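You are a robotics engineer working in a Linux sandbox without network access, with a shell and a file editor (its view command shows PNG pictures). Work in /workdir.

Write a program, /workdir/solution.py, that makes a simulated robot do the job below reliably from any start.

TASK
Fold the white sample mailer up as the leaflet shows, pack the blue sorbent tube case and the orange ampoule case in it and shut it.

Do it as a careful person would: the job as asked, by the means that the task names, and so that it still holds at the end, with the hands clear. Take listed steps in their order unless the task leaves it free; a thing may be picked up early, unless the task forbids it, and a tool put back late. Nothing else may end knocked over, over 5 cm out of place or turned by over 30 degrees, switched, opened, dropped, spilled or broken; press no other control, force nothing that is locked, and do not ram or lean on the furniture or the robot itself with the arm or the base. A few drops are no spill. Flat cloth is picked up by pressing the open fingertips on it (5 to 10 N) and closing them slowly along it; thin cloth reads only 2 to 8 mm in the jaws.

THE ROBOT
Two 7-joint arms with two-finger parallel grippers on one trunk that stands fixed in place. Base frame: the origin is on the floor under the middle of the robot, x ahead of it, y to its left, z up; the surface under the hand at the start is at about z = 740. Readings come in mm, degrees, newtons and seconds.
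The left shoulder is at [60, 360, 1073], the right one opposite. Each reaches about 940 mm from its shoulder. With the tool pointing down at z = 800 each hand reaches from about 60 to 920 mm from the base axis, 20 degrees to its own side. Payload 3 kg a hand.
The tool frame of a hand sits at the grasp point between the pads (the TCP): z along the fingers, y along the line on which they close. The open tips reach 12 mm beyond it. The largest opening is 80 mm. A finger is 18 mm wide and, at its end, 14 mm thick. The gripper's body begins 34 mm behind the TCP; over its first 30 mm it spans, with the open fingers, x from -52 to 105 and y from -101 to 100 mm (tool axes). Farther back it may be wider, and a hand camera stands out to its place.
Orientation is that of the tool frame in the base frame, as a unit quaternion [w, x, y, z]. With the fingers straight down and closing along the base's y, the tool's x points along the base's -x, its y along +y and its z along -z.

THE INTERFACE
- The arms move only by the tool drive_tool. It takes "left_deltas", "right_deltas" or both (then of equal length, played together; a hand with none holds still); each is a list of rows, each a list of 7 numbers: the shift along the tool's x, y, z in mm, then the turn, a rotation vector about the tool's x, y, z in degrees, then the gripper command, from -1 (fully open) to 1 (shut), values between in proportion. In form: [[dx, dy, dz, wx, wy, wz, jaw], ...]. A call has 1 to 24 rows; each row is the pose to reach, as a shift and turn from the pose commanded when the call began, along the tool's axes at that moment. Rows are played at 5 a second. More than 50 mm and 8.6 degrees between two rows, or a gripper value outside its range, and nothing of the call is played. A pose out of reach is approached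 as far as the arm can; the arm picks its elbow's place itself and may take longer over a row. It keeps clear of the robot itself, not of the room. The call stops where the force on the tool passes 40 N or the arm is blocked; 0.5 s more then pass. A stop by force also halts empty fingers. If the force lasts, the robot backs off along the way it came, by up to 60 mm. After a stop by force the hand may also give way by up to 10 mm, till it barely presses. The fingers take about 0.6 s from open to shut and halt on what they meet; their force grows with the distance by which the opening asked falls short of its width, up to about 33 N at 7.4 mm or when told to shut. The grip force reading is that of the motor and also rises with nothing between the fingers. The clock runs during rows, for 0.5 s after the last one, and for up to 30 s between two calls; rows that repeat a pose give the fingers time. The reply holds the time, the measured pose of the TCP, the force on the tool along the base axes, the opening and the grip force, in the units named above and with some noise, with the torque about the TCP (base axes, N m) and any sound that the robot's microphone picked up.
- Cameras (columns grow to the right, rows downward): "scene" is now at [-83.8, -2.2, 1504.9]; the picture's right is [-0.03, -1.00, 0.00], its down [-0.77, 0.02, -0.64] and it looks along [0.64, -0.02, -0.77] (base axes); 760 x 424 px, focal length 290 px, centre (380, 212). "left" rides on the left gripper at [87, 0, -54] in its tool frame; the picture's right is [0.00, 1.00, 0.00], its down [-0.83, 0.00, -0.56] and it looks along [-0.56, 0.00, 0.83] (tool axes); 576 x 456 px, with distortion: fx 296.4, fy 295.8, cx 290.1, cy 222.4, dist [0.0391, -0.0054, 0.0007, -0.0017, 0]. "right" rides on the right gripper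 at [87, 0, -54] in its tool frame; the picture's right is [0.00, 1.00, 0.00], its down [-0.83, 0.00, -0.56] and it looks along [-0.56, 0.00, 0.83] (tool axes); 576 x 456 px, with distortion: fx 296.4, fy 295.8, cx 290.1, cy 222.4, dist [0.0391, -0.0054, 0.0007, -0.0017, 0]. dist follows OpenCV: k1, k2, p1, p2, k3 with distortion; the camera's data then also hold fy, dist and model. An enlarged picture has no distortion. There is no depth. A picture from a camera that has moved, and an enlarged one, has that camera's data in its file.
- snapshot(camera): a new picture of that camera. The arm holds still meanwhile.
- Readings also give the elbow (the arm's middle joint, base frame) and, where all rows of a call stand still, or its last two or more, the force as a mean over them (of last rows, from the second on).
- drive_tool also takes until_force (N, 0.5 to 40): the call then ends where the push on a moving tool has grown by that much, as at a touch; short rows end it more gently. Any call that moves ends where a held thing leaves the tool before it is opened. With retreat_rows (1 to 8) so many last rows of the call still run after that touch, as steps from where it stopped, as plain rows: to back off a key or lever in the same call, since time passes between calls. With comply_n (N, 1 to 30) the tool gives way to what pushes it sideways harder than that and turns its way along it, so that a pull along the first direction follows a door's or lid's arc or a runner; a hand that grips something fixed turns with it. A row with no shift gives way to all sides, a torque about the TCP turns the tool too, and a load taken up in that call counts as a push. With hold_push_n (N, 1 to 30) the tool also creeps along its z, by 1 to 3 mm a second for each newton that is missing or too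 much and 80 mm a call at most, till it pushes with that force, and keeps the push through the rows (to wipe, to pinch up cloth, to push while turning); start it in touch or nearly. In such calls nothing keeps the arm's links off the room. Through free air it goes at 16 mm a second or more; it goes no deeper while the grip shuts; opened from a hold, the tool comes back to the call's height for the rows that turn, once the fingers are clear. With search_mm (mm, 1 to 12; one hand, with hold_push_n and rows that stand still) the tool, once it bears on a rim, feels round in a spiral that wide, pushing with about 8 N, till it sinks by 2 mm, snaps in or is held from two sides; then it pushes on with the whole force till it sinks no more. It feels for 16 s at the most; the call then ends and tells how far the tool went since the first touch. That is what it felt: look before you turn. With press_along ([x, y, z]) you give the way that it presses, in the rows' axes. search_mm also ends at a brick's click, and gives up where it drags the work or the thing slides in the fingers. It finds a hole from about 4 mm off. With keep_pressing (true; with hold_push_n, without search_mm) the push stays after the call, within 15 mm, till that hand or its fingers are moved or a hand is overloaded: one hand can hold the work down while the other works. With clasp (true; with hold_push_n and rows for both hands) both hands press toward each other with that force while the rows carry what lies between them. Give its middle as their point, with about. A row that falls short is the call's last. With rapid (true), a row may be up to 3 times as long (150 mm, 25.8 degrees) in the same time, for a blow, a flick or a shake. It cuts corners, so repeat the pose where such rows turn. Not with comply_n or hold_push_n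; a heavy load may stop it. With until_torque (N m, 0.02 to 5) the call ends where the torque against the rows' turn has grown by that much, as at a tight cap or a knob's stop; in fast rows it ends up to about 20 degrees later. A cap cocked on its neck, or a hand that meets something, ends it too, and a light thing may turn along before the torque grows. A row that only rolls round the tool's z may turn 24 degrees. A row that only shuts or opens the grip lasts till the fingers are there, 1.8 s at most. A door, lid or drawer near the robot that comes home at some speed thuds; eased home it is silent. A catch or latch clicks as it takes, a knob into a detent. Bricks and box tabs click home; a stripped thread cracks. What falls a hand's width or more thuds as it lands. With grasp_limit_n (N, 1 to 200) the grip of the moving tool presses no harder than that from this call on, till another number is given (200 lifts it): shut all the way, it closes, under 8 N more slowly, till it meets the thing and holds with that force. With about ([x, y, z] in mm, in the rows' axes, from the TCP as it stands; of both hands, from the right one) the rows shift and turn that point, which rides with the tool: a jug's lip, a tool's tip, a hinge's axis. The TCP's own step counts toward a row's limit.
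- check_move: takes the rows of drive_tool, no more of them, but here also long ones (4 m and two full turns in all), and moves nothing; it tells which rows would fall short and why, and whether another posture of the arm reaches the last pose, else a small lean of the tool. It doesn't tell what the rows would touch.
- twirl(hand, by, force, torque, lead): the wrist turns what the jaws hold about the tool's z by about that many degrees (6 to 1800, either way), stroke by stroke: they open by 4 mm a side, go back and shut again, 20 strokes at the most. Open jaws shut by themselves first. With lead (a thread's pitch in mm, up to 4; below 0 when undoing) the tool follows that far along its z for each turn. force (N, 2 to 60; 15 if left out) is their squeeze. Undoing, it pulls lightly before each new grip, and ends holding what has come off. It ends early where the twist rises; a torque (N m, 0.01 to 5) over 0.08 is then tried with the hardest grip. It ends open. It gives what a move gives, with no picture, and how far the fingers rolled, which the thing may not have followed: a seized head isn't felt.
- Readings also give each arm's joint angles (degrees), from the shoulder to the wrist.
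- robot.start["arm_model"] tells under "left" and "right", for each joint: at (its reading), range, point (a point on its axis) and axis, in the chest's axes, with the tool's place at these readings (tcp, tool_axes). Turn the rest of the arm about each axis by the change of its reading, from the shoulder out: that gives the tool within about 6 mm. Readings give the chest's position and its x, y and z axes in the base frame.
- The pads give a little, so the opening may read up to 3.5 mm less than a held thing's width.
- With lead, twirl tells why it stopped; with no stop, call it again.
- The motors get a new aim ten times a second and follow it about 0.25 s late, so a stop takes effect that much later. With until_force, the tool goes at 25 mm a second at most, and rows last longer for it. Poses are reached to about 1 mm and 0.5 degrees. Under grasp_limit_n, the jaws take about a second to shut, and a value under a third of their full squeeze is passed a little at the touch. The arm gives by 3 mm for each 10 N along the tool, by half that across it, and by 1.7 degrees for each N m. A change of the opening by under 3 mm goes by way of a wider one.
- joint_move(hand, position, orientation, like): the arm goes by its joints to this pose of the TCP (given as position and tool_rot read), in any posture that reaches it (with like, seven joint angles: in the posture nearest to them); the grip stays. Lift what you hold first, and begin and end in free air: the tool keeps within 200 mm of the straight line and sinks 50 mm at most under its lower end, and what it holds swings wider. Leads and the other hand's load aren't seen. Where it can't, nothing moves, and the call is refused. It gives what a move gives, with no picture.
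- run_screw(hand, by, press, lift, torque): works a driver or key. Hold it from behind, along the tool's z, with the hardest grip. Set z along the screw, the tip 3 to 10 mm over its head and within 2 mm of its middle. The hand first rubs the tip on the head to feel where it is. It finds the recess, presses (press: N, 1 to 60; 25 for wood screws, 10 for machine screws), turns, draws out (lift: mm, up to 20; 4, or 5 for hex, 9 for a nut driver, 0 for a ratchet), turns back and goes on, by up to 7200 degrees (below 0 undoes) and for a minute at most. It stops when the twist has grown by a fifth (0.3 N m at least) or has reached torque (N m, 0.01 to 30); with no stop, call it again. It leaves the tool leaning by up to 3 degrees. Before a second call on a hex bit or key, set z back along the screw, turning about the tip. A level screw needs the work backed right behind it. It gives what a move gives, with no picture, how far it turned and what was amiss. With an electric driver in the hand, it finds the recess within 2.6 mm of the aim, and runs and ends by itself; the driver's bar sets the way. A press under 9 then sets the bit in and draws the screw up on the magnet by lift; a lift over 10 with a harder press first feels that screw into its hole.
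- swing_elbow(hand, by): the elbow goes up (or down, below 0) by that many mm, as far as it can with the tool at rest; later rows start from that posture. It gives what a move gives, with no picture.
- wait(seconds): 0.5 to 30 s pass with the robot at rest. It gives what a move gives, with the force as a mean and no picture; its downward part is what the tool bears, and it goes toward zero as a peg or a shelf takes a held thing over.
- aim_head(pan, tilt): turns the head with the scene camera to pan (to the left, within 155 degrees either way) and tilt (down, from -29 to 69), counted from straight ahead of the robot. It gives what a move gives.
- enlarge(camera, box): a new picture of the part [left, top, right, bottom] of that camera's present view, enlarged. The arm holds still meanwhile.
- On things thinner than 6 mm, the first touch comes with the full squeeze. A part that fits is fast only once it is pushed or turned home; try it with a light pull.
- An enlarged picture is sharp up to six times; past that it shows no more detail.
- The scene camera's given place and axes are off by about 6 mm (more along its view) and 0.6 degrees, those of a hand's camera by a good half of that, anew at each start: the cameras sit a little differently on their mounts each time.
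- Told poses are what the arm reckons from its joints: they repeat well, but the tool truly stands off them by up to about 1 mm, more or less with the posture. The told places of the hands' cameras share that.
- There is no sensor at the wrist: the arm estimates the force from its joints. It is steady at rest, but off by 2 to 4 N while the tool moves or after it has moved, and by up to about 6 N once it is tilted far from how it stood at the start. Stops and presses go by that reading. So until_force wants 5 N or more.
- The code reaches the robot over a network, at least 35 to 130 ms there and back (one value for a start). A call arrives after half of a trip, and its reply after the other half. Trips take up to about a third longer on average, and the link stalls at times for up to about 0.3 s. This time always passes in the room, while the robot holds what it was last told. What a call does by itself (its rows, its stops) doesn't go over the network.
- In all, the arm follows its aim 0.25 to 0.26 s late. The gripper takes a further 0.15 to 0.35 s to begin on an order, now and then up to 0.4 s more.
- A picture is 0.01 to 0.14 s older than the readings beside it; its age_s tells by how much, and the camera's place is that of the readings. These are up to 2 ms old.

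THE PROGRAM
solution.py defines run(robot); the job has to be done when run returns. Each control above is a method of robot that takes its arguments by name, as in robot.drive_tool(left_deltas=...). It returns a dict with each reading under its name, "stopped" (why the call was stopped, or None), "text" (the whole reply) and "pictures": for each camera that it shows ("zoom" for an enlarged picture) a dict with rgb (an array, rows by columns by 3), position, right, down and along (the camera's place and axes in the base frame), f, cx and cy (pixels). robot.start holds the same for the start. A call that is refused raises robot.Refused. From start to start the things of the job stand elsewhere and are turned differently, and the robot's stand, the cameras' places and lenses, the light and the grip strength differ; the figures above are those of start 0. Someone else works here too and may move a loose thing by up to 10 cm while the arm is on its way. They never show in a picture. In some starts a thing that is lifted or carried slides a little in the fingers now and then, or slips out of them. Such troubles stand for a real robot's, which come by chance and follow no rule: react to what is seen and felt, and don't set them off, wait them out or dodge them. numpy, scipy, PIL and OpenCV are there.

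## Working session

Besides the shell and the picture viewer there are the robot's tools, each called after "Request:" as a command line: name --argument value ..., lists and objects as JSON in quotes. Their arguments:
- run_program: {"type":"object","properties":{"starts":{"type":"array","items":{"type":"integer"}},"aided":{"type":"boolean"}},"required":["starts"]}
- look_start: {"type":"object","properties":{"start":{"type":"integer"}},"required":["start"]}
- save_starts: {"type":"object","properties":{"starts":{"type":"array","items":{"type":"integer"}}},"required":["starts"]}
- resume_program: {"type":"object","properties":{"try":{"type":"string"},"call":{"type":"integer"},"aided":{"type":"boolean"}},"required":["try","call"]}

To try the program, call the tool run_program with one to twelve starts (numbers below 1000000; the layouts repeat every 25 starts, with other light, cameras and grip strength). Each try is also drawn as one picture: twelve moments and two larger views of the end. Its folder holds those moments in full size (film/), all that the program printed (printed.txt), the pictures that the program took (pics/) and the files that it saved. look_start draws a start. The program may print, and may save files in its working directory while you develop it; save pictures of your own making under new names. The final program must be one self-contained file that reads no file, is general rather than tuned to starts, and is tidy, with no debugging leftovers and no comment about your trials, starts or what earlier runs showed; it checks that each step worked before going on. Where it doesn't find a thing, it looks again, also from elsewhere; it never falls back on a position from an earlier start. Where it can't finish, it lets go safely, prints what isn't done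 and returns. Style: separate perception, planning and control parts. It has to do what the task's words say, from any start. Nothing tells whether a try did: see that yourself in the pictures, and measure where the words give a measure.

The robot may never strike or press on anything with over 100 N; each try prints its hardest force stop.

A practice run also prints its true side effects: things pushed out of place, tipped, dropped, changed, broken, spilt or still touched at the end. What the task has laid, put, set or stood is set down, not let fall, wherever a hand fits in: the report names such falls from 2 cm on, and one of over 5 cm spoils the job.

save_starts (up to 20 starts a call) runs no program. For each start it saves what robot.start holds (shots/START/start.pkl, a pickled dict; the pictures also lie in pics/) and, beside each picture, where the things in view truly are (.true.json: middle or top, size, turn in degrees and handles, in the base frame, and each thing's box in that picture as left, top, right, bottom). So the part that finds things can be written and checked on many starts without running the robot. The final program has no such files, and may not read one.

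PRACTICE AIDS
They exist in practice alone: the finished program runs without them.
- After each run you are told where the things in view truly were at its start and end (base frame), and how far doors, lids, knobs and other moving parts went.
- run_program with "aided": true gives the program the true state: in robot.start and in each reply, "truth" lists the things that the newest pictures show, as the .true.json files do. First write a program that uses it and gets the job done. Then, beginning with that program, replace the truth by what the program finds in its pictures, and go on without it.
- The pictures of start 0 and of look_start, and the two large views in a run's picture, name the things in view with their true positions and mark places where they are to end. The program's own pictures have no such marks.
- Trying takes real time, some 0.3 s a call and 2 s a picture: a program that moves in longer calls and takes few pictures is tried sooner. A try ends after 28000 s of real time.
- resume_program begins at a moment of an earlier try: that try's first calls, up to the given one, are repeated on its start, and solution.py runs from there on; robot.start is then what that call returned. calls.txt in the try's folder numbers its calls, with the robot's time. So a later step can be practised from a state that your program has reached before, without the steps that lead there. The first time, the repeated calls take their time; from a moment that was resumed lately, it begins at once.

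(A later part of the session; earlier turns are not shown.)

```bash
cd /workdir && for s in 107 108 114; do echo == $s; cat runs/062_start$s/notes.txt | cut -c1-220 | head -90; cat runs/062_start$s/printed.txt | tail -5; done
```

```text
== 107
[6] mailer moved [-0.3 -1.2 -0.3] err [-0.5  8.9 -0.3] agree [0.73, 0.01]
[19] cal moved [-0.2 -9.  -0.4] err [-0.5  1.  -0.4] agree [0.72, 0.01]
[20] mailer moved [ 0. -0.  0.] err [-0.5  1.  -0.4] agree [0.82, 0.01]
[22] case blue [853.9  95.5  79. ] err [2.5 0.4] -0.0
[23] case orange [771.7 111.3  79. ] err [2.5 1.2] -0.0
[23] shift right [ 648. -219. -127.] [ 700. -120. -180.]
[25] glance moved [0. 0. 0.] err [-0.4  0.5 -0.3] agree [0, 0]
[35] mailer moved [0.5 0.2 0.4] err [-0.7  0.5 -0.2] agree [0.89, 0.01]
[38] glance moved [0. 0. 0.] err [-0.6  0.3 -0.1] agree [0, 0]
[41] glance moved [0. 0. 0.] err [-0.1  0.4 -0.1] agree [0, 0]
[61] mailer moved [-2.3  1.7 -0.5] err [-0.9  0.1 -0.1] agree [0.87, 0.0]
[62] change 1.00
[62] t=120 front wall ok  F22 
[63] mailer moved [ 0.2  0.  -0. ] err [-0.7  0.1 -0.1] agree [0.88, 0.0]
[66] glance moved [0. 0. 0.] err [-1.   0.2 -0.2] agree [0, 0]
[69] glance moved [0. 0. 0.] err [-0.  -0.1 -0.1] agree [0, 0]
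[95] mailer moved [-1.5 -2.3  0.7] err [-1.2 -0.4 -0.4] agree [0.84, 0.0]
[96] change 0.80
[96] t=214 back wall ok  F19 rbe=-18
[97] mailer moved [-0.1  0.   0. ] err [-1.3 -0.4 -0.4] agree [0.84, 0.0]
[98] shift right [ 703. -120. -179.] [ 682. -210. -135.]
[100] glance moved [0. 0. 0.] err [-1.  -0.2 -0.4] agree [0, 0]
[110] mailer moved [-0.8 -0.9  0.1] err [-0.3  0.2 -0. ] agree [0.69, 0.01]
[111] shift right [ 682. -209. -135.] [ 600. -180.  -90.]
[113] glance moved [0. 0. 0.] err [-0.2  0.2 -0.1] agree [0, 0]
[121] mailer moved [-1.1  0.4  0.3] err [ 0.1  1.4 -0.2] agree [0.85, 0.01]
[124] glance moved [0. 0. 0.] err [ 0.   1.4 -0.1] agree [0, 0]
[128] glance moved [0. 0. 0.] err [-0.   0.8 -0.4] agree [0, 0]
[160] mailer moved [0.3 0.3 0.2] err [ 0.2  0.9 -0.1] agree [0.95, 0.0]
[161] change 1.00
[161] t=354 left ears ok  F8 rbe=-17
[162] mailer moved [-0.2 -0.   0. ] err [ 0.   0.9 -0. ] agree [0.94, 0.0]
[165] glance moved [0. 0. 0.] err [-0.3  0.9 -0.2] agree [0, 0]
[169] glance moved [0. 0. 0.] err [ 0.5 -1.2 -0.2] agree [0, 0]
[201] mailer moved [-0.9  1.7 -0.2] err [-0.3  1.4 -0.4] agree [0.96, 0.0]
[202] change 0.95
[202] t=449 right ears ok  F6 rfe=89 rbe=82
[203] mailer moved [ 0.1 -0.   0. ] err [-0.2  1.3 -0.4] agree [0.94, 0.0]
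[206] glance moved [0. 0. 0.] err [-0.1  1.3 -0.2] agree [0, 0]
[210] glance moved [0. 0. 0.] err [-0.2  0.2 -0.1] agree [0, 0]
[228] > heard: click, click
[240] mailer moved [-0.1  0.8 -0.5] err [ 0.1  1.2 -0.2] agree [0.95, 0.0]
[241] change 1.00
[241] t=521 right side wall ok  F23 ro=90 rt=88 ri=91 F=88
[242] mailer moved [-0.1 -0.1  0. ] err [-0.   1.1 -0.2] agree [0.96, 0.0]
[245] glance moved [0. 0. 0.] err [-0.   1.1 -0.2] agree [0, 0]
[249] glance moved [0. 0. 0.] err [ 0.3  0.3 -0.6] agree [0, 0]
[267] > heard: click, click
[279] mailer moved [-0.1  0.   0.2] err [-0.1  1.1  0. ] agree [0.94, 0.01]
[280] change 1.00
[280] t=594 left side wall ok  F18 rt=88 F=88
[281] mailer moved [ 0.2 -0.1 -0. ] err [0.1 1.1 0. ] agree [0.94, 0.01]
[284] glance moved [0. 0. 0.] err [0.  1.1 0. ] agree [0, 0]
[288] glance moved [0. 0. 0.] err [ 0.3  0.3 -0.4] agree [0, 0]
[305] mailer moved [0.1 0.3 0.2] err [ 0.3  1.3 -0.3] agree [0.92, 0.01]
[306] change 1.00
[306] t=645 left wing ok  F6 rt=88
[307] mailer moved [-0.  0. -0.] err [ 0.3  1.3 -0.3] agree [0.93, 0.0]
[310] glance moved [0. 0. 0.] err [-0.   1.2 -0.2] agree [0, 0]
[314] glance moved [0. 0. 0.] err [-0.   1.2 -0.1] agree [0, 0]
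[328] mailer moved [ 0.   0.1 -0.1] err [ 0.3  1.4 -0.4] agree [0.93, 0.0]
[329] change 1.00
[329] t=689 right wing ok  F7 rt=88 rw=98
[330] mailer moved [ 0.  -0.2  0. ] err [ 0.3  1.2 -0.3] agree [0.94, 0.0]
[333] glance moved [0. 0. 0.] err [ 0.1  1.2 -0.2] agree [0, 0]
[337] glance moved [0. 0. 0.] err [ 0.5  0.3 -0.4] agree [0, 0]
[352] mailer moved [-0.6  0.3  0.1] err [ 0.   0.8 -0.2] agree [0.96, 0.0]
[353] change 1.00
[353] t=749 tuck flap ok  F7 rt=88
[354] mailer moved [-0.1 -0.1 -0. ] err [-0.1  0.7 -0.2] agree [0.95, 0.0]
[357] case blue [853.8  95.6  79. ] err [2.4 0.3] 0.0
[358] case orange [771.6 111.4  79. ] err [2.4 1.1] 0.0
[365] mailer moved [ 0.1  0.1 -0. ] err [ 0.   0.8 -0.2] agree [0.91, 0.01]
[368] case blue [853.5  95.4  79. ] err [ 2.7 -0. ] 0.0
[369] case orange [747.7 119.5  79. ] err [1.4 1. ] -0.0
[376] mailer moved [ 0. -0.  0.] err [ 0.   0.8 -0.2] agree [0.94, 0.01]
[379] case blue [829.5 104.   78.9] err [1.9 0.9] -0.1
[380] case orange [747.7 119.5  79. ] err [1.4 1. ] 0.0
[382] below blue [828.5 106.   79.1] err [ 0.1 -0.5] 0.1
[388] glance moved [0. 0. 0.] err [ 0.2  0.6 -0.3] agree [0, 0]
[394] t=804 blue case ok  F7 rt=88
[395] mailer moved [ 0.1 -0.2  0. ] err [ 0.1  0.6 -0.2] agree [0.94, 0.0]
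[398] case orange [747.6 119.4  79. ] err [1.5 0.9] 0.0
[400] below orange [746.  121.4  79. ] err [-0.2 -1. ] 0.0
[406] glance moved [0. 0. 0.] err [ 0.3  0.4 -0.3] agree [0, 0]
[414] t=838 orange case ok  F4 rt=88
[415] mailer moved [-0.1  0.2 -0. ] err [-0.   0.7 -0.2] agree [0.98, 0.0]
[416] shift left [ 604. -177.  -90.] [ 600. -100. -100.]
[418] glance moved [0. 0. 0.] err [ 0.1  0.6 -0.3] agree [0, 0]
[426] mailer moved [-0.2  0.  -0.1] err [ 0.5  1.2 -0.3] agree [0.73, 0.0]
[454] t=930 lid ok  F14 rt=88
real 1123
== 108
[8] mailer moved [ 3.  -1.9  0.4] err [14.9  7.7 -0.9] agree [0.72, 0.01]
[19] cal moved [-12.2  -9.3   0.8] err [-0.5  0.6 -0.5] agree [0.72, 0.01]
[20] mailer moved [-0.   0.1 -0. ] err [-0.6  0.7 -0.5] agree [0.89, 0.01]
[22] case blue [658.1  92.2  47. ] err [1.3 2.7] -1.0
[23] case orange [596.6 149.1  47. ] err [1.  3.1] -1.0
[23] shift right [ 469. -180.  -80.] [ 514. -210. -135.]
[25] glance moved [0. 0. 0.] err [-0.5  0.7 -0.5] agree [0, 0]
[33] mailer moved [ 0.6 -0.8 -0.6] err [-0.3  0.2 -0.5] agree [0.89, 0.01]
[34] shift right [ 513. -210. -135.] [ 620. -180. -190.]
[37] glance moved [0. 0. 0.] err [-0.3  0.2 -0.4] agree [0, 0]
[41] > right hand out of reach, approached as far as the arm can: row 5 (row 5: joint 6, 7 at its end (1 is at the sh
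[42] > right hand out of reach, approached as far as the arm can: row 1 (row 1: joint 6, 7 at its end (1 is at the sh
[48] t=96 front wall no BAD F10 F=0
[49] match 16 [0.0, 0.82]
[50] match 130 [0.0, 0.64]
[51] match 16 [0.01, 0.64]
[52] match 260 [0.09, 0.25]
[53] match 16 [0.08, 0.23]
[54] match 16 [0.0, 0.85]
[55] match 130 [0.0, 0.83]
[56] match 16 [0.0, 0.83]
[57] match 260 [0.13, 0.0]
[58] match 16 [0.11, 0.01]
[58] t=96 front wall no BAD F0 F=0
[59] match 16 [0.0, 0.82]
[60] match 130 [0.01, 0.62]
[61] match 16 [0.01, 0.63]
[62] match 260 [0.09, 0.25]
[63] match 16 [0.08, 0.23]
[64] match 16 [0.0, 0.85]
[65] match 130 [0.0, 0.81]
[66] match 16 [0.0, 0.81]
[67] match 260 [0.13, 0.0]
[68] match 16 [0.11, 0.01]
[68] t=96 front wall no BAD F0 F=0
[69] match 16 [0.0, 0.81]
[70] match 130 [0.0, 0.64]
[71] match 16 [0.0, 0.65]
[72] match 260 [0.1, 0.26]
[73] match 16 [0.08, 0.23]
[74] match 16 [0.0, 0.85]
[75] match 130 [0.0, 0.81]
[76] match 16 [0.0, 0.81]
[77] match 260 [0.13, 0.0]
[78] match 16 [0.11, 0.01]
[78] t=96 front wall no BAD F0 F=0
[79] match 16 [0.0, 0.82]
[80] match 130 [0.0, 0.63]
[81] match 16 [0.0, 0.64]
[82] match 260 [0.1, 0.26]
[83] match 16 [0.08, 0.23]
[84] match 16 [0.0, 0.85]
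[85] match 130 [0.0, 0.81]
[86] match 16 [0.0, 0.8]
[87] match 260 [0.13, 0.0]
[88] match 16 [0.11, 0.01]
[88] t=96 front wall no BAD F0 F=0
front wall: the mailer is not seen in the shape that it should have
front wall: the mailer is not seen in the shape that it should have
front wall: the mailer is not seen in the shape that it should have
TROUBLE the front wall failed five times
real 191
== 114
[6] match 16 [0.53, 0.31]
[8] match 16 [0.57, 0.36]
[10] match 16 [0.53, 0.32]
[10] cal: the mailer is not seen in the shape that it should have
[14] match 16 [0.57, 0.26]
[16] match 16 [0.57, 0.28]
[18] match 16 [0.64, 0.27]
[18] cal: the mailer is not seen in the shape that it should have
[22] match 16 [0.48, 0.36]
[23] match 130 [0.77, 0.08]
[24] match 16 [0.48, 0.36]
[26] match 16 [0.48, 0.35]
[26] cal: the mailer is not seen in the shape that it should have
[30] match 16 [0.52, 0.32]
[32] match 16 [0.53, 0.33]
[34] match 16 [0.52, 0.33]
[34] cal: the mailer is not seen in the shape that it should have
[18] cal: the mailer is not seen in the shape that it should have
[26] cal: the mailer is not seen in the shape that it should have
[34] cal: the mailer is not seen in the shape that it should have
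TROUBLE the flat mailer was not found
real 83
```

```bash
cd /workdir && cat src/a_base.py src/b_model.py src/b_see.py
```

```text
"""Folds the white sample mailer, packs the two cases in it and shuts it.

Parts: geometry and a model of the mailer; perception (pictures to places); control (the arms and their moves);
planning (where on the table each step is done); and the job, which checks every step and repeats it if need be.
Lengths are in mm, angles in degrees.
"""
import re
from contextlib import suppress
from functools import cached_property
from itertools import permutations

import numpy as np
import cv2
from scipy import ndimage
from scipy.optimize import least_squares
from scipy.spatial.transform import Rotation

HANDS = ('left', 'right')
SIDE = {'left': -1, 'right': 1}
X, Y, Z = np.eye(3)
DOWN = np.diag([-1.0, 1.0, -1.0])
TABLE, TRAY = 740.0, 744.0
CASES, CASE_HEIGHT = {'blue': (112.0, 46.0), 'orange': (90.0, 44.0)}, 16.0
SHOULDER = {'left': np.array([60.0, 360.0, 1073.0]), 'right': np.array([60.0, -360.0, 1073.0])}
HAND_LENGTH = 207.0
TIP = 8.9


class Trouble(Exception):
    """A step could not be done."""


class OutOfReach(Trouble):
    """An arm could not follow its way."""


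# ---------------------------------------------------------------- geometry

def vec(*parts):
    return np.array(parts, float)


def sind(angle):
    return np.sin(np.radians(angle))


def cosd(angle):
    return np.cos(np.radians(angle))


def wrap(angle, middle=0.0):
    return (angle - middle + 180.0) % 360.0 - 180.0 + middle


def turn(axis, angle):
    return cv2.Rodrigues(np.asarray(axis, float) * np.radians(angle))[0]


def unit(vectors):
    return vectors / np.linalg.norm(vectors, axis=-1, keepdims=True)


def other(hand):
    return 'left' if hand == 'right' else 'right'


def attitude(heading, lean=0.0, roll=0.0):
    """Fingers down, camera toward `heading`; lean tips the wrist toward the camera, roll toward +y."""
    return turn(Z, heading - 180.0) @ DOWN @ turn(Y, -lean) @ turn(X, roll)


def sided(hand, heading, lean=0.0, roll=0.0):
    """An attitude given for the right hand, mirrored for the left."""
    return attitude(heading, lean, roll) if hand == 'right' else attitude(180 - heading, lean, -roll)


class Frame:
    """A frame that lies on the table: origin (x, y, z), turned by yaw."""

    def __init__(self, x, y, yaw, z=TABLE):
        self.o, self.yaw, self.R = vec(x, y, z), float(yaw), turn(Z, yaw)

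    def world(self, p):
        return self.o + np.asarray(p, float) @ self.R.T

    def local(self, p):
        return (np.asarray(p, float) - self.o) @ self.R

    def moved(self, u=0.0, v=0.0, z=0.0, yaw=0.0):
        o = self.world((u, v, z))
        return Frame(o[0], o[1], self.yaw + yaw, o[2])

    def toward(self, goal, part):
        o = self.o + (goal.o - self.o) * part
        return Frame(o[0], o[1], self.yaw + wrap(goal.yaw - self.yaw) * part, o[2])

    def place(self):
        return vec(*self.o[:2], self.yaw)

    def pose(self, point, R, gap, spot=(0.0, 0.0, 12.0)):
        """The pose that brings `spot` of the tool to `point`, with attitude R in this frame."""
        R = self.R @ R
        return Pose(self.world(point) - R @ np.asarray(spot, float), R, gap)


class Pose:
    """Where a hand is: TCP, orientation and finger gap."""

    def __init__(self, p, R, gap):
        self.p, self.R, self.gap = np.asarray(p, float), R, float(gap)

    def shifted(self, by):
        return Pose(self.p + by, self.R, self.gap)

    def raised_to(self, height):
        return self.shifted(Z * max(0.0, height - self.p[2]))

    def backed(self, distance):
        return self.shifted(-distance * self.R[:, 2])

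    def swung(self, pivot, axis, angle):
        R = turn(axis, angle)
        return Pose(pivot + R @ (self.p - pivot), R @ self.R, self.gap)

    def opened(self, gap):
        return Pose(self.p, self.R, gap)

    def points(self):
        """Corners of the fingers, the gripper's body, its camera and the wrist."""
        half = self.gap / 2
        corners = [(9, half, 12), (9, half + 14, 12), (10, half + 26, -20), (20, 0, -34), (20, 50, -34), (20, 102, -34),
                   (20, 102, -145), (35, 35, -160)]
        points = [(x * i, y * k, z) for x, y, z in corners for i in (-1, 1) for k in (-1, 1)]
        points += [(x, y, z) for x, z in ((-52, -44), (-52, -83), (112, -49), (112, -82)) for y in (-16, 16)]
        return self.p + np.array(points) @ self.R.T


# ---------------------------------------------------------------- the mailer
# Its frame: origin under the middle of the floor panel, u along the front wall, v toward the lid.

CARD = 2.8


def oblong(u0, u1, v0, v1):
    return [(u0, v0), (u1, v0), (u1, v1), (u0, v1)]


def cut_pattern():
    """For each panel: the panel it hangs on, a point of its crease, the way it points and its outline."""
    ear = [(90, 110.5), (115, 109), (139.5, 95), (139.5, 61), (135.5, 57), (90, 57)]
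    wing = [(82.3, 115), (100, 122), (118, 137), (132, 159), (132, 193), (82.3, 210)]
    inner = [(159.2, -51.7), (216, -48.5), (216, 48.5), (159.2, 51.7)]
    tuck = [(77.5, 217.7), (77.5, 250), (71, 263), (56, 269.5)]
    panels = {'floor': (None, (0, 0), (1, 0), oblong(-93.2, 93.2, -54, 54)),
              'front': ('floor', (0, -54), (0, -1), oblong(-90, 90, -112.5, -54)),
              'back': ('floor', (0, 54), (0, 1), oblong(-90, 90, 54, 113)),
              'lid': ('back', (0, 113), (0, 1), oblong(-82.3, 82.3, 113, 217.7)),
              'tuck': ('lid', (0, 217.7), (0, 1), tuck + [(-u, v) for u, v in tuck[::-1]])}
    for hand, side in SIDE.items():
        for name, parent, u, outline, way in (
                ('front ear', 'front', 90, ear, -1), ('back ear', 'back', 90, ear, 1), ('wing', 'lid', 82.3, wing, 1),
                ('outer', 'floor', 93.2, oblong(93.2, 152.3, -55.5, 55.5), 1),
                ('top', f'{hand} outer', 152.3, oblong(152.3, 159.2, -51.7, 51.7), 1),
                ('inner', f'{hand} top', 159.2, inner, 1)):
            panels[f'{hand} {name}'] = (parent, (side * u, 0), (side, 0), np.array(outline) * (side, way))
    return panels


PANELS = cut_pattern()


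def level(colour):
    """The height at which a case lies in the box: each is laid on the one before."""
    return CARD + CASE_HEIGHT * list(CASES).index(colour)


class Shape:
    """The mailer with some creases bent; angles in degrees, by the panels' names. Loose panels may stand anyhow."""

    def __init__(self, angles=None, loose=()):
        self.angles, self.loose = dict(angles or {}), loose
        self.corners, self.normal, placed, rims = {}, {}, {None: (np.eye(3), np.zeros(3))}, []
        for name, (parent, crease, way, outline) in PANELS.items():
            (R, t), crease = placed[parent], vec(*crease, CARD / 2)
            bend = turn(np.cross(vec(*way, 0), Z), self.angles.get(name, 0.0))
            R, t = placed[name] = R @ bend, t + R @ (crease - bend @ crease)
            flat = np.c_[outline, np.full(len(outline), CARD / 2)]
            self.corners[name], self.normal[name] = flat @ R.T + t, R[:, 2]
            for a, b in zip(flat, np.roll(flat, -1, 0)):
                count, along = int(np.linalg.norm(b - a) / 5.0) + 1, unit(b - a)
                outward = np.cross(along, Z) * np.sign(np.cross(along, Z) @ (a - flat.mean(0)))
                rims += [(R @ (a + (b - a) * (k + 0.5) / count) + t, R @ outward, R[:, 2]) for k in range(count)]
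        self.rim, self.rim_outward, self.rim_normal = np.array(rims).transpose(1, 0, 2)

    def bent(self, angles):
        return Shape({**self.angles, **angles})

    @cached_property
    def steady(self):
        """Which points of the rim keep their place when the springy creases give a little."""
        play = {name: 6 for name in self.angles if not name.endswith(('outer', 'top', 'inner', 'front'))}
        play.update(dict.fromkeys(self.loose, 45))
        sprung = self.bent({name: self.angles.get(name, 0) + angle for name, angle in play.items()})
        return np.linalg.norm(sprung.rim - self.rim, axis=1) < 1.0


# ---------------------------------------------------------------- perception

def sample(image, pixels):
    return ndimage.map_coordinates(image, np.moveaxis(pixels[..., ::-1], -1, 0), order=1)


def lattice(*lines):
    return np.stack(np.meshgrid(*lines, indexing='ij'), -1).reshape(-1, len(lines)).astype(float)


class Camera:
    """What is learnt about a camera: how it sits on its mount (mm, degrees) and how it shows card and table."""

    def __init__(self):
        self.offset, self.card, self.table = np.zeros(6), None, None

    def learn_colours(self, colours):
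        colours = colours[colours.min(1) > 0]
        hue = np.log(colours[:, 2] / colours[:, 0])
        bright = colours[:, 0] >= np.percentile(colours[:, 0], 88)
        self.card = np.median(colours[bright], 0)
        self.table = np.median(colours[hue > np.median(hue[bright]) + 0.15], 0)


class Picture:
    """An undistorted picture, and the rays from its camera."""

    def __init__(self, picture, camera):
        self.picture, self.camera, self.centre = picture, camera, vec(picture['cx'], picture['cy'])
        self.rgb = cv2.GaussianBlur(np.asarray(picture['rgb'], np.float32), (0, 0), 0.9) + 4.0

    def stance(self, offset=None):
        offset = self.camera.offset if offset is None else offset
        axes = np.array([self.picture[name] for name in ('right', 'down', 'along')], float).T
        return self.picture['position'] + axes @ offset[:3], axes @ turn(offset[3:], 1.0)

    def pixels(self, points, offset=None):
        eye, axes = self.stance(offset)
        seen = (points - eye) @ axes
        return seen[..., :2] / np.maximum(seen[..., 2:], 1.0) * self.picture['f'] + self.centre

    def ground(self, pixels, height):
        eye, axes = self.stance()
        rays = np.c_[(pixels - self.centre) / self.picture['f'], np.ones(len(pixels))] @ axes.T
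        return eye + rays * ((height - eye[2]) / rays[:, 2:])

    def region(self, *solids):
        """The part of the picture that some convex solids take up."""
        mask = np.zeros(self.rgb.shape[:2], np.uint8)
        for corners in solids:
            cv2.fillConvexPoly(mask, cv2.convexHull(np.int32(self.pixels(corners) * 16)), 1, shift=4)
        return np.float32(mask)

    def patches(self, colour, purity=0.5):
        """The convex outlines of the blue or orange patches; a higher purity tells orange from brown cut edges."""
        red, green, blue = np.moveaxis(self.rgb, -1, 0)
        if colour == 'blue':
            mask = (blue > 1.25 * red) & (blue + red - 2 * green > 0.13 * blue + 6)
        else:
            mask = (red > (1 + purity) * blue) & (red > (1 + 0.45 * purity) * green)
        mask = cv2.morphologyEx(np.uint8(mask), cv2.MORPH_CLOSE, np.ones((5, 5), np.uint8))
        hulls = map(cv2.convexHull, cv2.findContours(mask, cv2.RETR_EXTERNAL, cv2.CHAIN_APPROX_SIMPLE)[0])
        return [hull[:, 0] for hull in sorted(hulls, key=cv2.contourArea, reverse=True) if cv2.contourArea(hull) > 40]


class View(Picture):
    """A picture of the mailer, sorted into table and card by its hue."""

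    def __init__(self, picture, camera):
        super().__init__(picture, camera)
        if camera.card is None:
            spots = self.pixels(lattice(range(480, 900, 6), range(-450, 50, 6), [TABLE]))
            camera.learn_colours(np.stack([sample(self.rgb[..., k], spots) for k in range(3)], -1))
        red, _, blue = np.moveaxis(self.rgb / camera.card, -1, 0)
        table_red, _, table_blue = camera.table / camera.card
        self.hue = np.log(blue / red) / np.log(table_blue / table_red)
        self.tint = (blue - red) / (table_blue - table_red)
        lit = (blue > 0.35 * table_blue) & (red < 1.7 * table_red)
        self.table = np.float32((self.hue > 0.5) & (self.hue < 1.9) & lit)
        self.card = np.float32((np.abs(self.hue) < 0.5) & (red > 0.22))
        self.bare = np.maximum(self.table, (self.hue > 0.25) & (self.hue < 1.0) & (blue > 0.9 * table_blue))

    def cover(self, shape, box):
        return self.region(*[box.world(np.vstack([corners + face * CARD / 2 * shape.normal[name] for face in (-1, 1)]))
                             for name, corners in shape.corners.items()])

    def outline(self, shape, box, steady=True):
        """Points on the mailer's silhouette, with their outward normals in the picture."""
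        chosen = shape.steady | (not steady)
        rim, thick = shape.rim[chosen], shape.rim_normal[chosen] * CARD / 2
        at, cover = self.pixels(box.world(rim)), self.cover(shape, box)
        along = self.pixels(box.world(rim + np.cross(shape.rim_outward[chosen], thick))) - at
        across = unit(along[:, ::-1] * (1, -1))
        thick = thick * np.sign(np.sum((self.pixels(box.world(rim + thick)) - at) * across, 1, keepdims=True))
        points, normals = np.vstack([rim + thick, rim - thick]), np.vstack([across, -across])
        at = self.pixels(box.world(points))
        free = sum(sample(cover, at + normals * step) for step in (2.5, 5, 8)) < 0.3
        free &= sample(cover, at - normals * 4) > 0.9
        return points[free], normals[free]

    def edges(self, shape, box, span):
        """Where the steady ones are met as a step from card to table, at most `span` pixels from where expected."""
        points, normals = self.outline(shape, box)
        at, steps = self.pixels(box.world(points)), np.arange(-span, span + 0.1, 0.5)

        def profile(image, ahead):
            return sample(image, at[:, None] + normals[:, None] * (steps + ahead)[:, None])
        rise = np.maximum(np.maximum(profile(self.tint, 1), 0) - np.maximum(profile(self.tint, -1), 0), 0)
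        rise *= (profile(self.hue, -3.5) < 0.5) & (profile(self.table, 4) > 0.5)
        weight = rise ** 2 * (np.abs(steps - steps[rise.argmax(1), None]) <= 1.5)
        found = rise.max(1) > 0.2
        shift = (weight @ steps)[found] / weight.sum(1)[found]
        return points[found], normals[found], at[found] + normals[found] * shift[:, None]

    def holes(self, shape, box, depth):
        """The share of the steady outline that has bare table `depth` pixels inside it."""
        points, normals = self.outline(shape, box)
        return np.sum(sample(self.table, self.pixels(box.world(points)) - depth * normals) > 0.5) / max(1, len(points))

    def agreement(self, shape, box):
        """The share of the steady outline that is seen in place, and that of holes."""
        return len(self.edges(shape, box, 1.0)[0]) / max(1, len(self.outline(shape, box)[0])), self.holes(shape, box, 4)

    def change(self, before, after, box, spots):
        """Of the table's spots that only one of two shapes hides, the share that speaks for the second."""
        pixels = self.pixels(spots)
        old, new = self.cover(before, box), self.cover(after, box)
        telling = sample(ndimage.minimum_filter(np.abs(new - old), 7), pixels) > 0.9
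        right = (sample(self.bare, pixels) > 0.5) != (sample(new, pixels) > 0.5)
        return right[telling].mean() if telling.sum() > 20 else 1.0


def search_mailer(view, shape, guess, shift, swing):
    """The place within `shift` mm and `swing` degrees of a guess at which card and table match the picture best."""
    rim, normals = view.outline(shape, guess, steady=False)
    outward = unit(normals @ view.stance()[1][:, :2].T) @ guess.R
    points = np.vstack([rim[::3] + outward[::3] * depth for depth in (-20, -6, 6, 14)])
    weights = np.repeat([1, 1, -1, -1], len(rim[::3]))
    image = cv2.GaussianBlur(view.card - view.table, (0, 0), 2.0)
    for step, angle in ((12.0, 5.0), (4.0, 1.5), (1.0, 0.5)):
        line = np.arange(-np.ceil(shift / step), np.ceil(shift / step) + 1) * step
        places, best = guess.o + lattice(line, line, [0.0]), []
        for yaw in guess.yaw + np.arange(-np.ceil(swing / angle), np.ceil(swing / angle) + 1) * angle:
            scores = sample(image, view.pixels(places[:, None] + points @ turn(Z, yaw).T)) @ weights
            best.append((scores.max(), *places[scores.argmax(), :2], yaw))
        guess, shift, swing = Frame(*max(best)[1:]), step, angle
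    return guess


def fit_mailer(view, shape, box):
    """Draws a near guess onto the edges in the picture."""
    for span in (6.0, 3.0, 2.0):
        points, normals, met = view.edges(shape, box, span)

        def misses(change):
            return np.r_[np.sum((view.pixels(box.moved(*change[:2], 0, change[2]).world(points)) - met) * normals, 1),
                         change * (0.2, 0.2, 0.4)]
        change = least_squares(misses, np.zeros(3), loss='cauchy', f_scale=0.7).x
        box = box.moved(*change[:2], 0, change[2])
    return box


def match_mailer(view, shape, guess, shift, swing):
    """A fit from the guess, unless one from a search round it is clearly better; with its agreement."""
    near, far = [(place, *view.agreement(shape, place)) for place in (
        fit_mailer(view, shape, guess), fit_mailer(view, shape, search_mailer(view, shape, guess, shift, swing)))]
    return far if far[1] - 5 * far[2] > near[1] - 5 * near[2] + 0.04 else near


def fit_cameras(views, guess):
    """Finds where the flat blank lies, and how the scene camera (first view) and the hand's sit on their mounts."""
    flat, spread = Shape(), np.r_[6.0, 6.0, 14.0, [0.6] * 3, 3.5, 3.5, 7.0, [0.35] * 3]
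    places = [fit_mailer(view, flat, search_mailer(view, flat, guess, 36, 6)) for view in views]
    state = np.r_[places[-1].place(), np.zeros(12)]
    for span in (5.0, 4.0, 2.5):
        matches = [view.edges(flat, place, span) for view, place in zip(views, places)]

        def misses(state):
            place, offsets = Frame(*state[:3]), [state[3:9]] + [state[9:]] * (len(views) - 1)
            return np.concatenate([np.sum((view.pixels(place.world(points), offset) - met) * normals, 1)
                                   for view, (points, normals, met), offset in zip(views, matches, offsets)]
                                  + [state[3:] / spread])
        state = least_squares(misses, state, loss='soft_l1', f_scale=1.0).x
        places, views[0].camera.offset, views[1].camera.offset = [Frame(*state[:3])] * len(views), state[3:9], state[9:]
    return places[0]


def fit_case(picture, colour):
    """A case's place. Its outline cast on the planes of its foot and of its top overlaps in its footprint."""
    for outline in picture.patches(colour) + picture.patches(colour, purity=0.85):
        foot, top = (np.float32(picture.ground(outline, TRAY + height)[:, :2]) for height in (0.0, CASE_HEIGHT))
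        area, footprint = cv2.intersectConvexConvex(foot, top)
        if area > 0:
            middle, (length, width), yaw = cv2.minAreaRect(footprint)
            misfit = np.abs(vec(max(length, width), min(length, width)) - CASES[colour]).max()
            if misfit < 8 and area > 0.8 * length * width:
                return Frame(*middle, yaw + 90 * (width > length), TRAY)
    return None
```

```bash
cd /workdir && cat src/b_table.py src/b_eyes.py src/c_hands.py
```

```text
class Bench:
    """A map of the table: how far each spot is from the cases, the tray and taller things, and inside the edge."""
    CELL, CORNER = 5.0, vec(150, -950)

    def __init__(self):
        x, y = np.mgrid[:220, :330] * self.CELL + self.CORNER[:, None, None]
        self.spots = np.stack([x, y, np.full_like(x, TABLE)], -1)
        self.things, self.low = np.zeros((2, *x.shape), bool)
        self.top, self.maps = None, {}

    def update(self, view, shape, box, cases):
        pixels = view.pixels(self.spots)
        bare = ndimage.binary_opening(sample(view.bare, pixels) > 0.5, iterations=2)
        covered = sample(ndimage.maximum_filter(view.cover(shape, box), 11), pixels) > 0.5
        if self.top is None:
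            self.top = self._table_top(bare)
        self.things = np.where(covered, self.things, ~bare & ndimage.binary_erosion(self.top, iterations=8))
        self.measure(cases)

    @staticmethod
    def _table_top(bare):
        rows, columns = bare[bare.sum(1) > 80], bare[:, bare.sum(0) > 30]
        front, right, left = (int(np.median(part.argmax(1))) for part in (columns.T, rows, rows[:, ::-1]))
        top = np.zeros_like(bare)
        top[front:, right:top.shape[1] - left] = True
        return top

    def measure(self, cases):
        things = ndimage.binary_opening(self.things, iterations=2)
        nearest = np.full(things.shape, 1000.0)
        for case in cases:
            nearest = np.minimum(nearest, np.linalg.norm(self.spots - case.o, axis=-1))
        self.low |= nearest < 125
        self.maps = {'case': nearest, 'tray': self._depth(~(things & self.low)) - 8.0,
                     'tall': self._depth(~(things & ~self.low)), 'edge': self._depth(self.top) - 15.0}

    def _depth(self, region):
        region = region.copy()
        region[0, 0] = False
        return self.CELL * (ndimage.distance_transform_edt(region) - ndimage.distance_transform_edt(~region))

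    def free_spots(self):
        return self.spots[self.top & ~ndimage.binary_dilation(self.things, iterations=2)]

    def room(self, kind, points, places):
        """The least room that points of the mailer's frame have, for each of its places (x, y, yaw)."""
        turned = np.exp(1j * np.radians(places[..., 2:])) * (points[:, 0] + 1j * points[:, 1])
        cells = [np.clip(np.rint((places[..., k, None] + part - self.CORNER[k]) / self.CELL), 0, size - 1).astype(int)
                 for k, (part, size) in enumerate(zip((turned.real, turned.imag), self.top.shape))]
        return self.maps[kind][cells[0], cells[1]].min(-1)


class Eyes:
    """Takes the pictures and reads the places of the things from them."""

    def __init__(self, robot, hands):
        self.robot, self.hands = robot, hands
        self.cameras, self.whole = {}, None

    def enlarge(self, camera, box=(0, 0, 576, 456), kind=View):
        reply = self.robot.enlarge(camera=camera, box=[int(side) for side in box])
        return kind(reply['pictures']['zoom'], self.cameras[camera])

    def zoom(self, points, margin=0.0):
        corners = lattice([-margin, margin], [-margin, margin], [0])
        pixels = self.whole.pixels(np.vstack([points + corner for corner in corners]))
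        last = np.array(self.whole.rgb.shape[1::-1]) - 1
        return self.enlarge('scene', [*np.clip(pixels.min(0), 0, last - 20), *np.clip(pixels.max(0) + 1, 20, last)])

    def overview(self):
        return self.zoom(lattice([280, 1100], [-680, 420], [TABLE]))

    def close_up(self, box, *shapes, margin=40.0):
        return self.zoom(box.world(np.vstack([shape.rim for shape in shapes])), margin)

    def find_blank(self):
        """Finds the flat blank, if need be with the head turned otherwise, and learns about the cameras from it."""
        for pan, tilt in ((-8, 48), (-14, 44), (-2, 52), (-8, 48)):
            self.cameras = {name: Camera() for name in ('scene', *HANDS)}
            self.robot.aim_head(pan=pan, tilt=tilt)
            self.whole = Picture(self.robot.snapshot(camera='scene')['pictures']['scene'], self.cameras['scene'])
            with suppress(Trouble):
                return self.calibrate(search_mailer(self.overview(), Shape(), Frame(620, -200, 0), 260, 180))
        raise Trouble('the flat mailer was not found')

    def calibrate(self, box):
        """Compares the scene camera's view of the blank with three from the right hand."""
        flat, views = Shape(), []
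        box = self.mailer(flat, box)
        for heading in (150, 235, 320):
            above = box.world((0, 50, 250)) + 60 * vec(cosd(heading), sind(heading), 0)
            self.hands.travel('right', Pose(above, attitude(heading, -12), 80), 950)
            self.hands.wait(0.5)
            views.append(self.enlarge('right'))
        self.hands.rest()
        views.insert(0, self.close_up(box, flat))
        moved = np.linalg.norm(match_mailer(views[0], flat, box, 36, 6)[0].o - box.o)
        found = fit_cameras(views, box)
        if moved > 4.0 or min(view.agreement(flat, found)[0] for view in views) < 0.45:
            raise Trouble('the views of the blank do not agree')
        return found

    def mailer(self, shape, box):
        """The mailer's place, with the hands out of the way; looked for farther off if it is not where expected."""
        for shift, swing in ((16, 6), (130, 35), (260, 180)):
            found, seen, holes = match_mailer(self.close_up(box, shape, margin=shift + 24), shape, box, shift, swing)
            if shift > 16:
                found, seen, holes = match_mailer(self.close_up(found, shape), shape, found, 16, 6)
            if seen > 0.2 and holes < 0.06:
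                return found
        raise Trouble('the mailer is not seen in the shape that it should have')

    def glance(self, shape, box):
        """Makes sure, with a hand over the mailer, that it still lies where it did."""
        if self.close_up(box, shape).holes(shape, box, 8) > 0.12:
            raise Trouble('the mailer is not where it was')

    def case(self, colour, view):
        """A case on the table, from its patch in an overview, or else from the left hand's camera."""
        for outline in view.patches(colour):
            spots = view.ground(outline, TRAY)
            label = np.average(view.card, weights=view.region(spots) + 1e-9)
            if 40 < np.ptp(spots, axis=0).max() < 170 and label > 0.08:
                found = fit_case(self.zoom(spots, 60), colour)
                if found:
                    return found
        for x, y in ((600, 180), (740, 150), (600, -20)):
            self.hands.travel('left', Pose((x, y, 1000), attitude(120, -20), 80), 1000)
            found = self.case_below(colour)
            if found:
                self.hands.rest()
                return found
        raise Trouble(f'the {colour} case was not found')

    def case_below(self, colour):
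        return fit_case(self.enlarge('left', kind=Picture), colour)

    def packed(self, colour, box):
        """Whether a case is seen to lie in the box."""
        view = self.zoom(box.world(lattice([-90, 90], [-54, 54], [0, 60])), 20)
        for outline in view.patches(colour, purity=0.85):
            top = box.local(view.ground(outline, TABLE + level(colour) + CASE_HEIGHT))[:, :2]
            middle, (length, width) = (top.min(0) + top.max(0)) / 2, np.ptp(top, axis=0)
            if (np.abs(middle) < (48, 36)).all() and length > 50 and width > 15:
                return True
        return False

    def shut(self, shape, box):
        """Whether the front wall's dark cut edge shows, with the lid's bright top right behind it."""
        def light(v, heights):
            spots = lattice(np.r_[-70:-24:3, 25:71:3], [v], heights)
            return np.median(sample(view.rgb[..., 2], view.pixels(box.world(spots))).reshape(-1, len(heights)).min(1))
        view = self.close_up(box, shape)
        wall, edge, top = light(-55, [45]), light(-54, np.arange(54, 67, 0.5)), light(-43, [62])
        return edge < 0.7 * wall and top > 1.1 * wall


# ---------------------------------------------------------------- control: the arms

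REST = {'left': Pose((430, 330, 1040), DOWN, 80), 'right': Pose((430, -480, 1040), DOWN, 80)}
ELBOW_UP = [0, -25, 0, 150, 0, 55, 0]


def between(start, end, step, swing):
    """Rows on the straight way from one pose to another."""
    spin = Rotation.from_matrix(start.R.T @ end.R).as_rotvec()
    count = int(max(1, np.ceil(np.linalg.norm(end.p - start.p) / step),
                    np.ceil(np.degrees(np.linalg.norm(spin)) / swing)))
    return [Pose(start.p + (end.p - start.p) * k / count,
                 start.R @ Rotation.from_rotvec(spin * k / count).as_matrix(), end.gap)
            for k in range(1, count + 1)]


def wrist_angles(hand, pose):
    """Heading, lean and roll, with the heading counted within the range of the wrist."""
    heading, lean, roll = Rotation.from_matrix(pose.R @ DOWN).as_euler('ZYX', degrees=True)
    reach = pose.p - HAND_LENGTH * pose.R[:, 2] - SHOULDER[hand]
    middle = 180.0 + np.degrees(np.arctan2(reach[1], reach[0])) + 45.0 * SIDE[hand]
    return vec(wrap(heading + 180.0, middle), -lean, -roll)


def route(hand, start, goal, height):
    """Up to `height`, across and down to `goal`, turning the way that the wrist allows."""
    high, over = start.raised_to(height), goal.raised_to(height)
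    first, last = wrist_angles(hand, high), wrist_angles(hand, over)
    knots = [(high.p, first), (over.p, last)]
    if np.linalg.norm(over.p - high.p) > 200:
        knots[1:1] = [(high.p + (over.p - high.p) * part, (first + (last - first) * spin) * X)
                      for part, spin in ((0.2, 0.1), (0.8, 0.9))]
    across = []
    for (p0, a0), (p1, a1) in zip(knots, knots[1:]):
        count = int(max(1, np.ceil(np.linalg.norm(p1 - p0) / 45.0), np.ceil(np.linalg.norm(a1 - a0) / 7.5)))
        across += [Pose(p0 + (p1 - p0) * k / count, attitude(*(a0 + (a1 - a0) * k / count)), goal.gap)
                   for k in range(1, count + 1)]
    return [high, *across, goal]


class Hands:
    """Drives the arms through lists of poses and keeps track of what was commanded."""

    def __init__(self, robot):
        self.robot, self.reply, self.clicks = robot, robot.start, 0
        self.at = {hand: self.measured(hand) for hand in HANDS}

    def measured(self, hand):
        w, x, y, z = self.reply[hand + '_tool_rot']
        return Pose(self.reply[hand + '_position'], Rotation.from_quat([x, y, z, w]).as_matrix(),
                    min(80.0, self.reply[hand + '_finger_gap']))

    def lag(self, hand):
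        """How far something holds the hand back from where it was sent."""
        return self.at[hand].p - self.measured(hand).p

    def _note(self, reply):
        self.reply = reply
        self.clicks += sum(line.count('click') for line in reply['text'].splitlines() if 'heard' in line)

    def _trust_reading(self, hand):
        self.at[hand] = self.measured(hand).opened(self.at[hand].gap)

    def _play(self, hand, rows, **options):
        """One call of drive_tool; returns why it ended early, if it did."""
        start = self.at[hand]
        deltas = [[float(value) for value in (*(start.R.T @ (row.p - start.p)),
                                              *Rotation.from_matrix(start.R.T @ row.R).as_rotvec(degrees=True),
                                              np.clip(1.0 - row.gap / 40.0, -1.0, 1.0))] for row in rows]
        self._note(self.robot.drive_tool(**{hand + '_deltas': deltas}, **options))
        self.at[hand] = rows[-1]
        why = self.reply['stopped'] or ''.join(re.findall('out of reach.*', self.reply['text']))
        for each in HANDS:
            if why and (each == hand or 'passed its limit' in why):
                self._trust_reading(each)
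        return why

    def _rows(self, hand, poses, step, swing):
        return [row for start, end in zip([self.at[hand], *poses], poses) for row in between(start, end, step, swing)]

    def move(self, hand, *poses, step=45.0, swing=8.0, carrying=False, **options):
        """Goes on after a row that falls a little short, and after card that was not carried leaves the fingers."""
        rows = self._rows(hand, poses, step, swing)
        while rows:
            part, rows = rows[:24], rows[24:]
            why = self._play(hand, part, **options)
            if why:
                short = re.search(r'short by ([\d.]+) mm and ([\d.]+) degrees', why)
                slight = short and float(short[1]) < 10 and float(short[2]) < 6
                if not (slight or ('held thing left' in why and not carrying)):
                    raise (OutOfReach if short else Trouble)(f'the {hand} arm was stopped ({why[:90]})')
                rows = self._rows(hand, part[int(re.search(r'row (\d+)', why)[1]):] + rows, 49.0, 8.5)

    def lower(self, hand, pose, slack=0.0):
        """A descent that should touch nothing, unless within `slack` of its end."""
        try:
            self.move(hand, pose, step=15, until_force=14)
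        except Trouble:
            if np.linalg.norm(self.at[hand].p - pose.p) > slack:
                raise

    def press(self, hand, pose):
        self.move(hand, pose, step=2)

    def push(self, hand, *poses):
        """A move against the card, in which a stop only means that it has pressed hard enough."""
        with suppress(Trouble):
            self.move(hand, *poses)

    def lift(self, hand, height):
        self.move(hand, self.at[hand].shifted(Z * height), step=min(15, height / 3))

    def grip(self, hand, gap):
        self.move(hand, *[self.at[hand].opened(gap)] * 4)

    def holds(self, hand, least, most):
        return least < self.measured(hand).gap < most

    def expect(self, hand, least, most, what):
        if not self.holds(hand, least, most):
            raise Trouble(f'{what} is not in the fingers')

    def expect_click(self):
        if not self.clicks:
            raise Trouble('the tabs did not click home')

    def wait(self, seconds):
        self._note(self.robot.wait(seconds=seconds))

    def travel(self, hand, goal, height, carrying=False):
        """Ends in free air, where a lag shows that the command has been lost track of."""
        self.move(hand, *route(hand, self.at[hand], goal, height), carrying=carrying)
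        if np.linalg.norm(self.lag(hand)) > 2.0:
            self.wait(0.5)
        if np.linalg.norm(self.lag(hand)) > 2.0:
            self._trust_reading(hand)
            self.move(hand, goal, carrying=carrying)

    def _highest_first(self):
        return sorted(HANDS, key=lambda hand: -self.at[hand].p[2])

    def _go_home(self, hand):
        if np.linalg.norm(self.at[hand].p - REST[hand].p) > 5:
            self.travel(hand, REST[hand], 1010)

    def _unwind(self, hand):
        """Brings the arm, by its joints, to its usual posture at rest."""
        with suppress(self.robot.Refused):
            self._note(self.robot.joint_move(hand=hand, position=REST[hand].p.tolist(), orientation=[0, 0, 1, 0],
                                             like=ELBOW_UP))
            self.at[hand] = REST[hand].opened(self.at[hand].gap)
        self.travel(hand, REST[hand], 1010)

    def rest(self):
        for hand in self._highest_first():
            try:
                self._go_home(hand)
                _, _, elbow, _, forearm, _, _ = np.abs(self.reply[hand + '_joint angles'])
                if elbow < 12 and forearm < 90:
                    continue
            except OutOfReach:
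                if self.at[hand].p[2] < 860:
                    raise
            self._unwind(hand)

    def withdraw(self):
        """Lets go and takes both hands away, each on the first way that is free."""
        for hand in self._highest_first():
            if self.at[hand].p[2] < 1000:
                with suppress(Trouble):
                    self.grip(hand, max(30.0, self.at[hand].gap or self.measured(hand).gap + 8))
                    self.move(hand, self.at[hand].backed(30), step=8)
        for _ in range(3):
            for hand in self._highest_first():
                with suppress(Trouble):
                    self._go_home(hand)
        self.rest()
```

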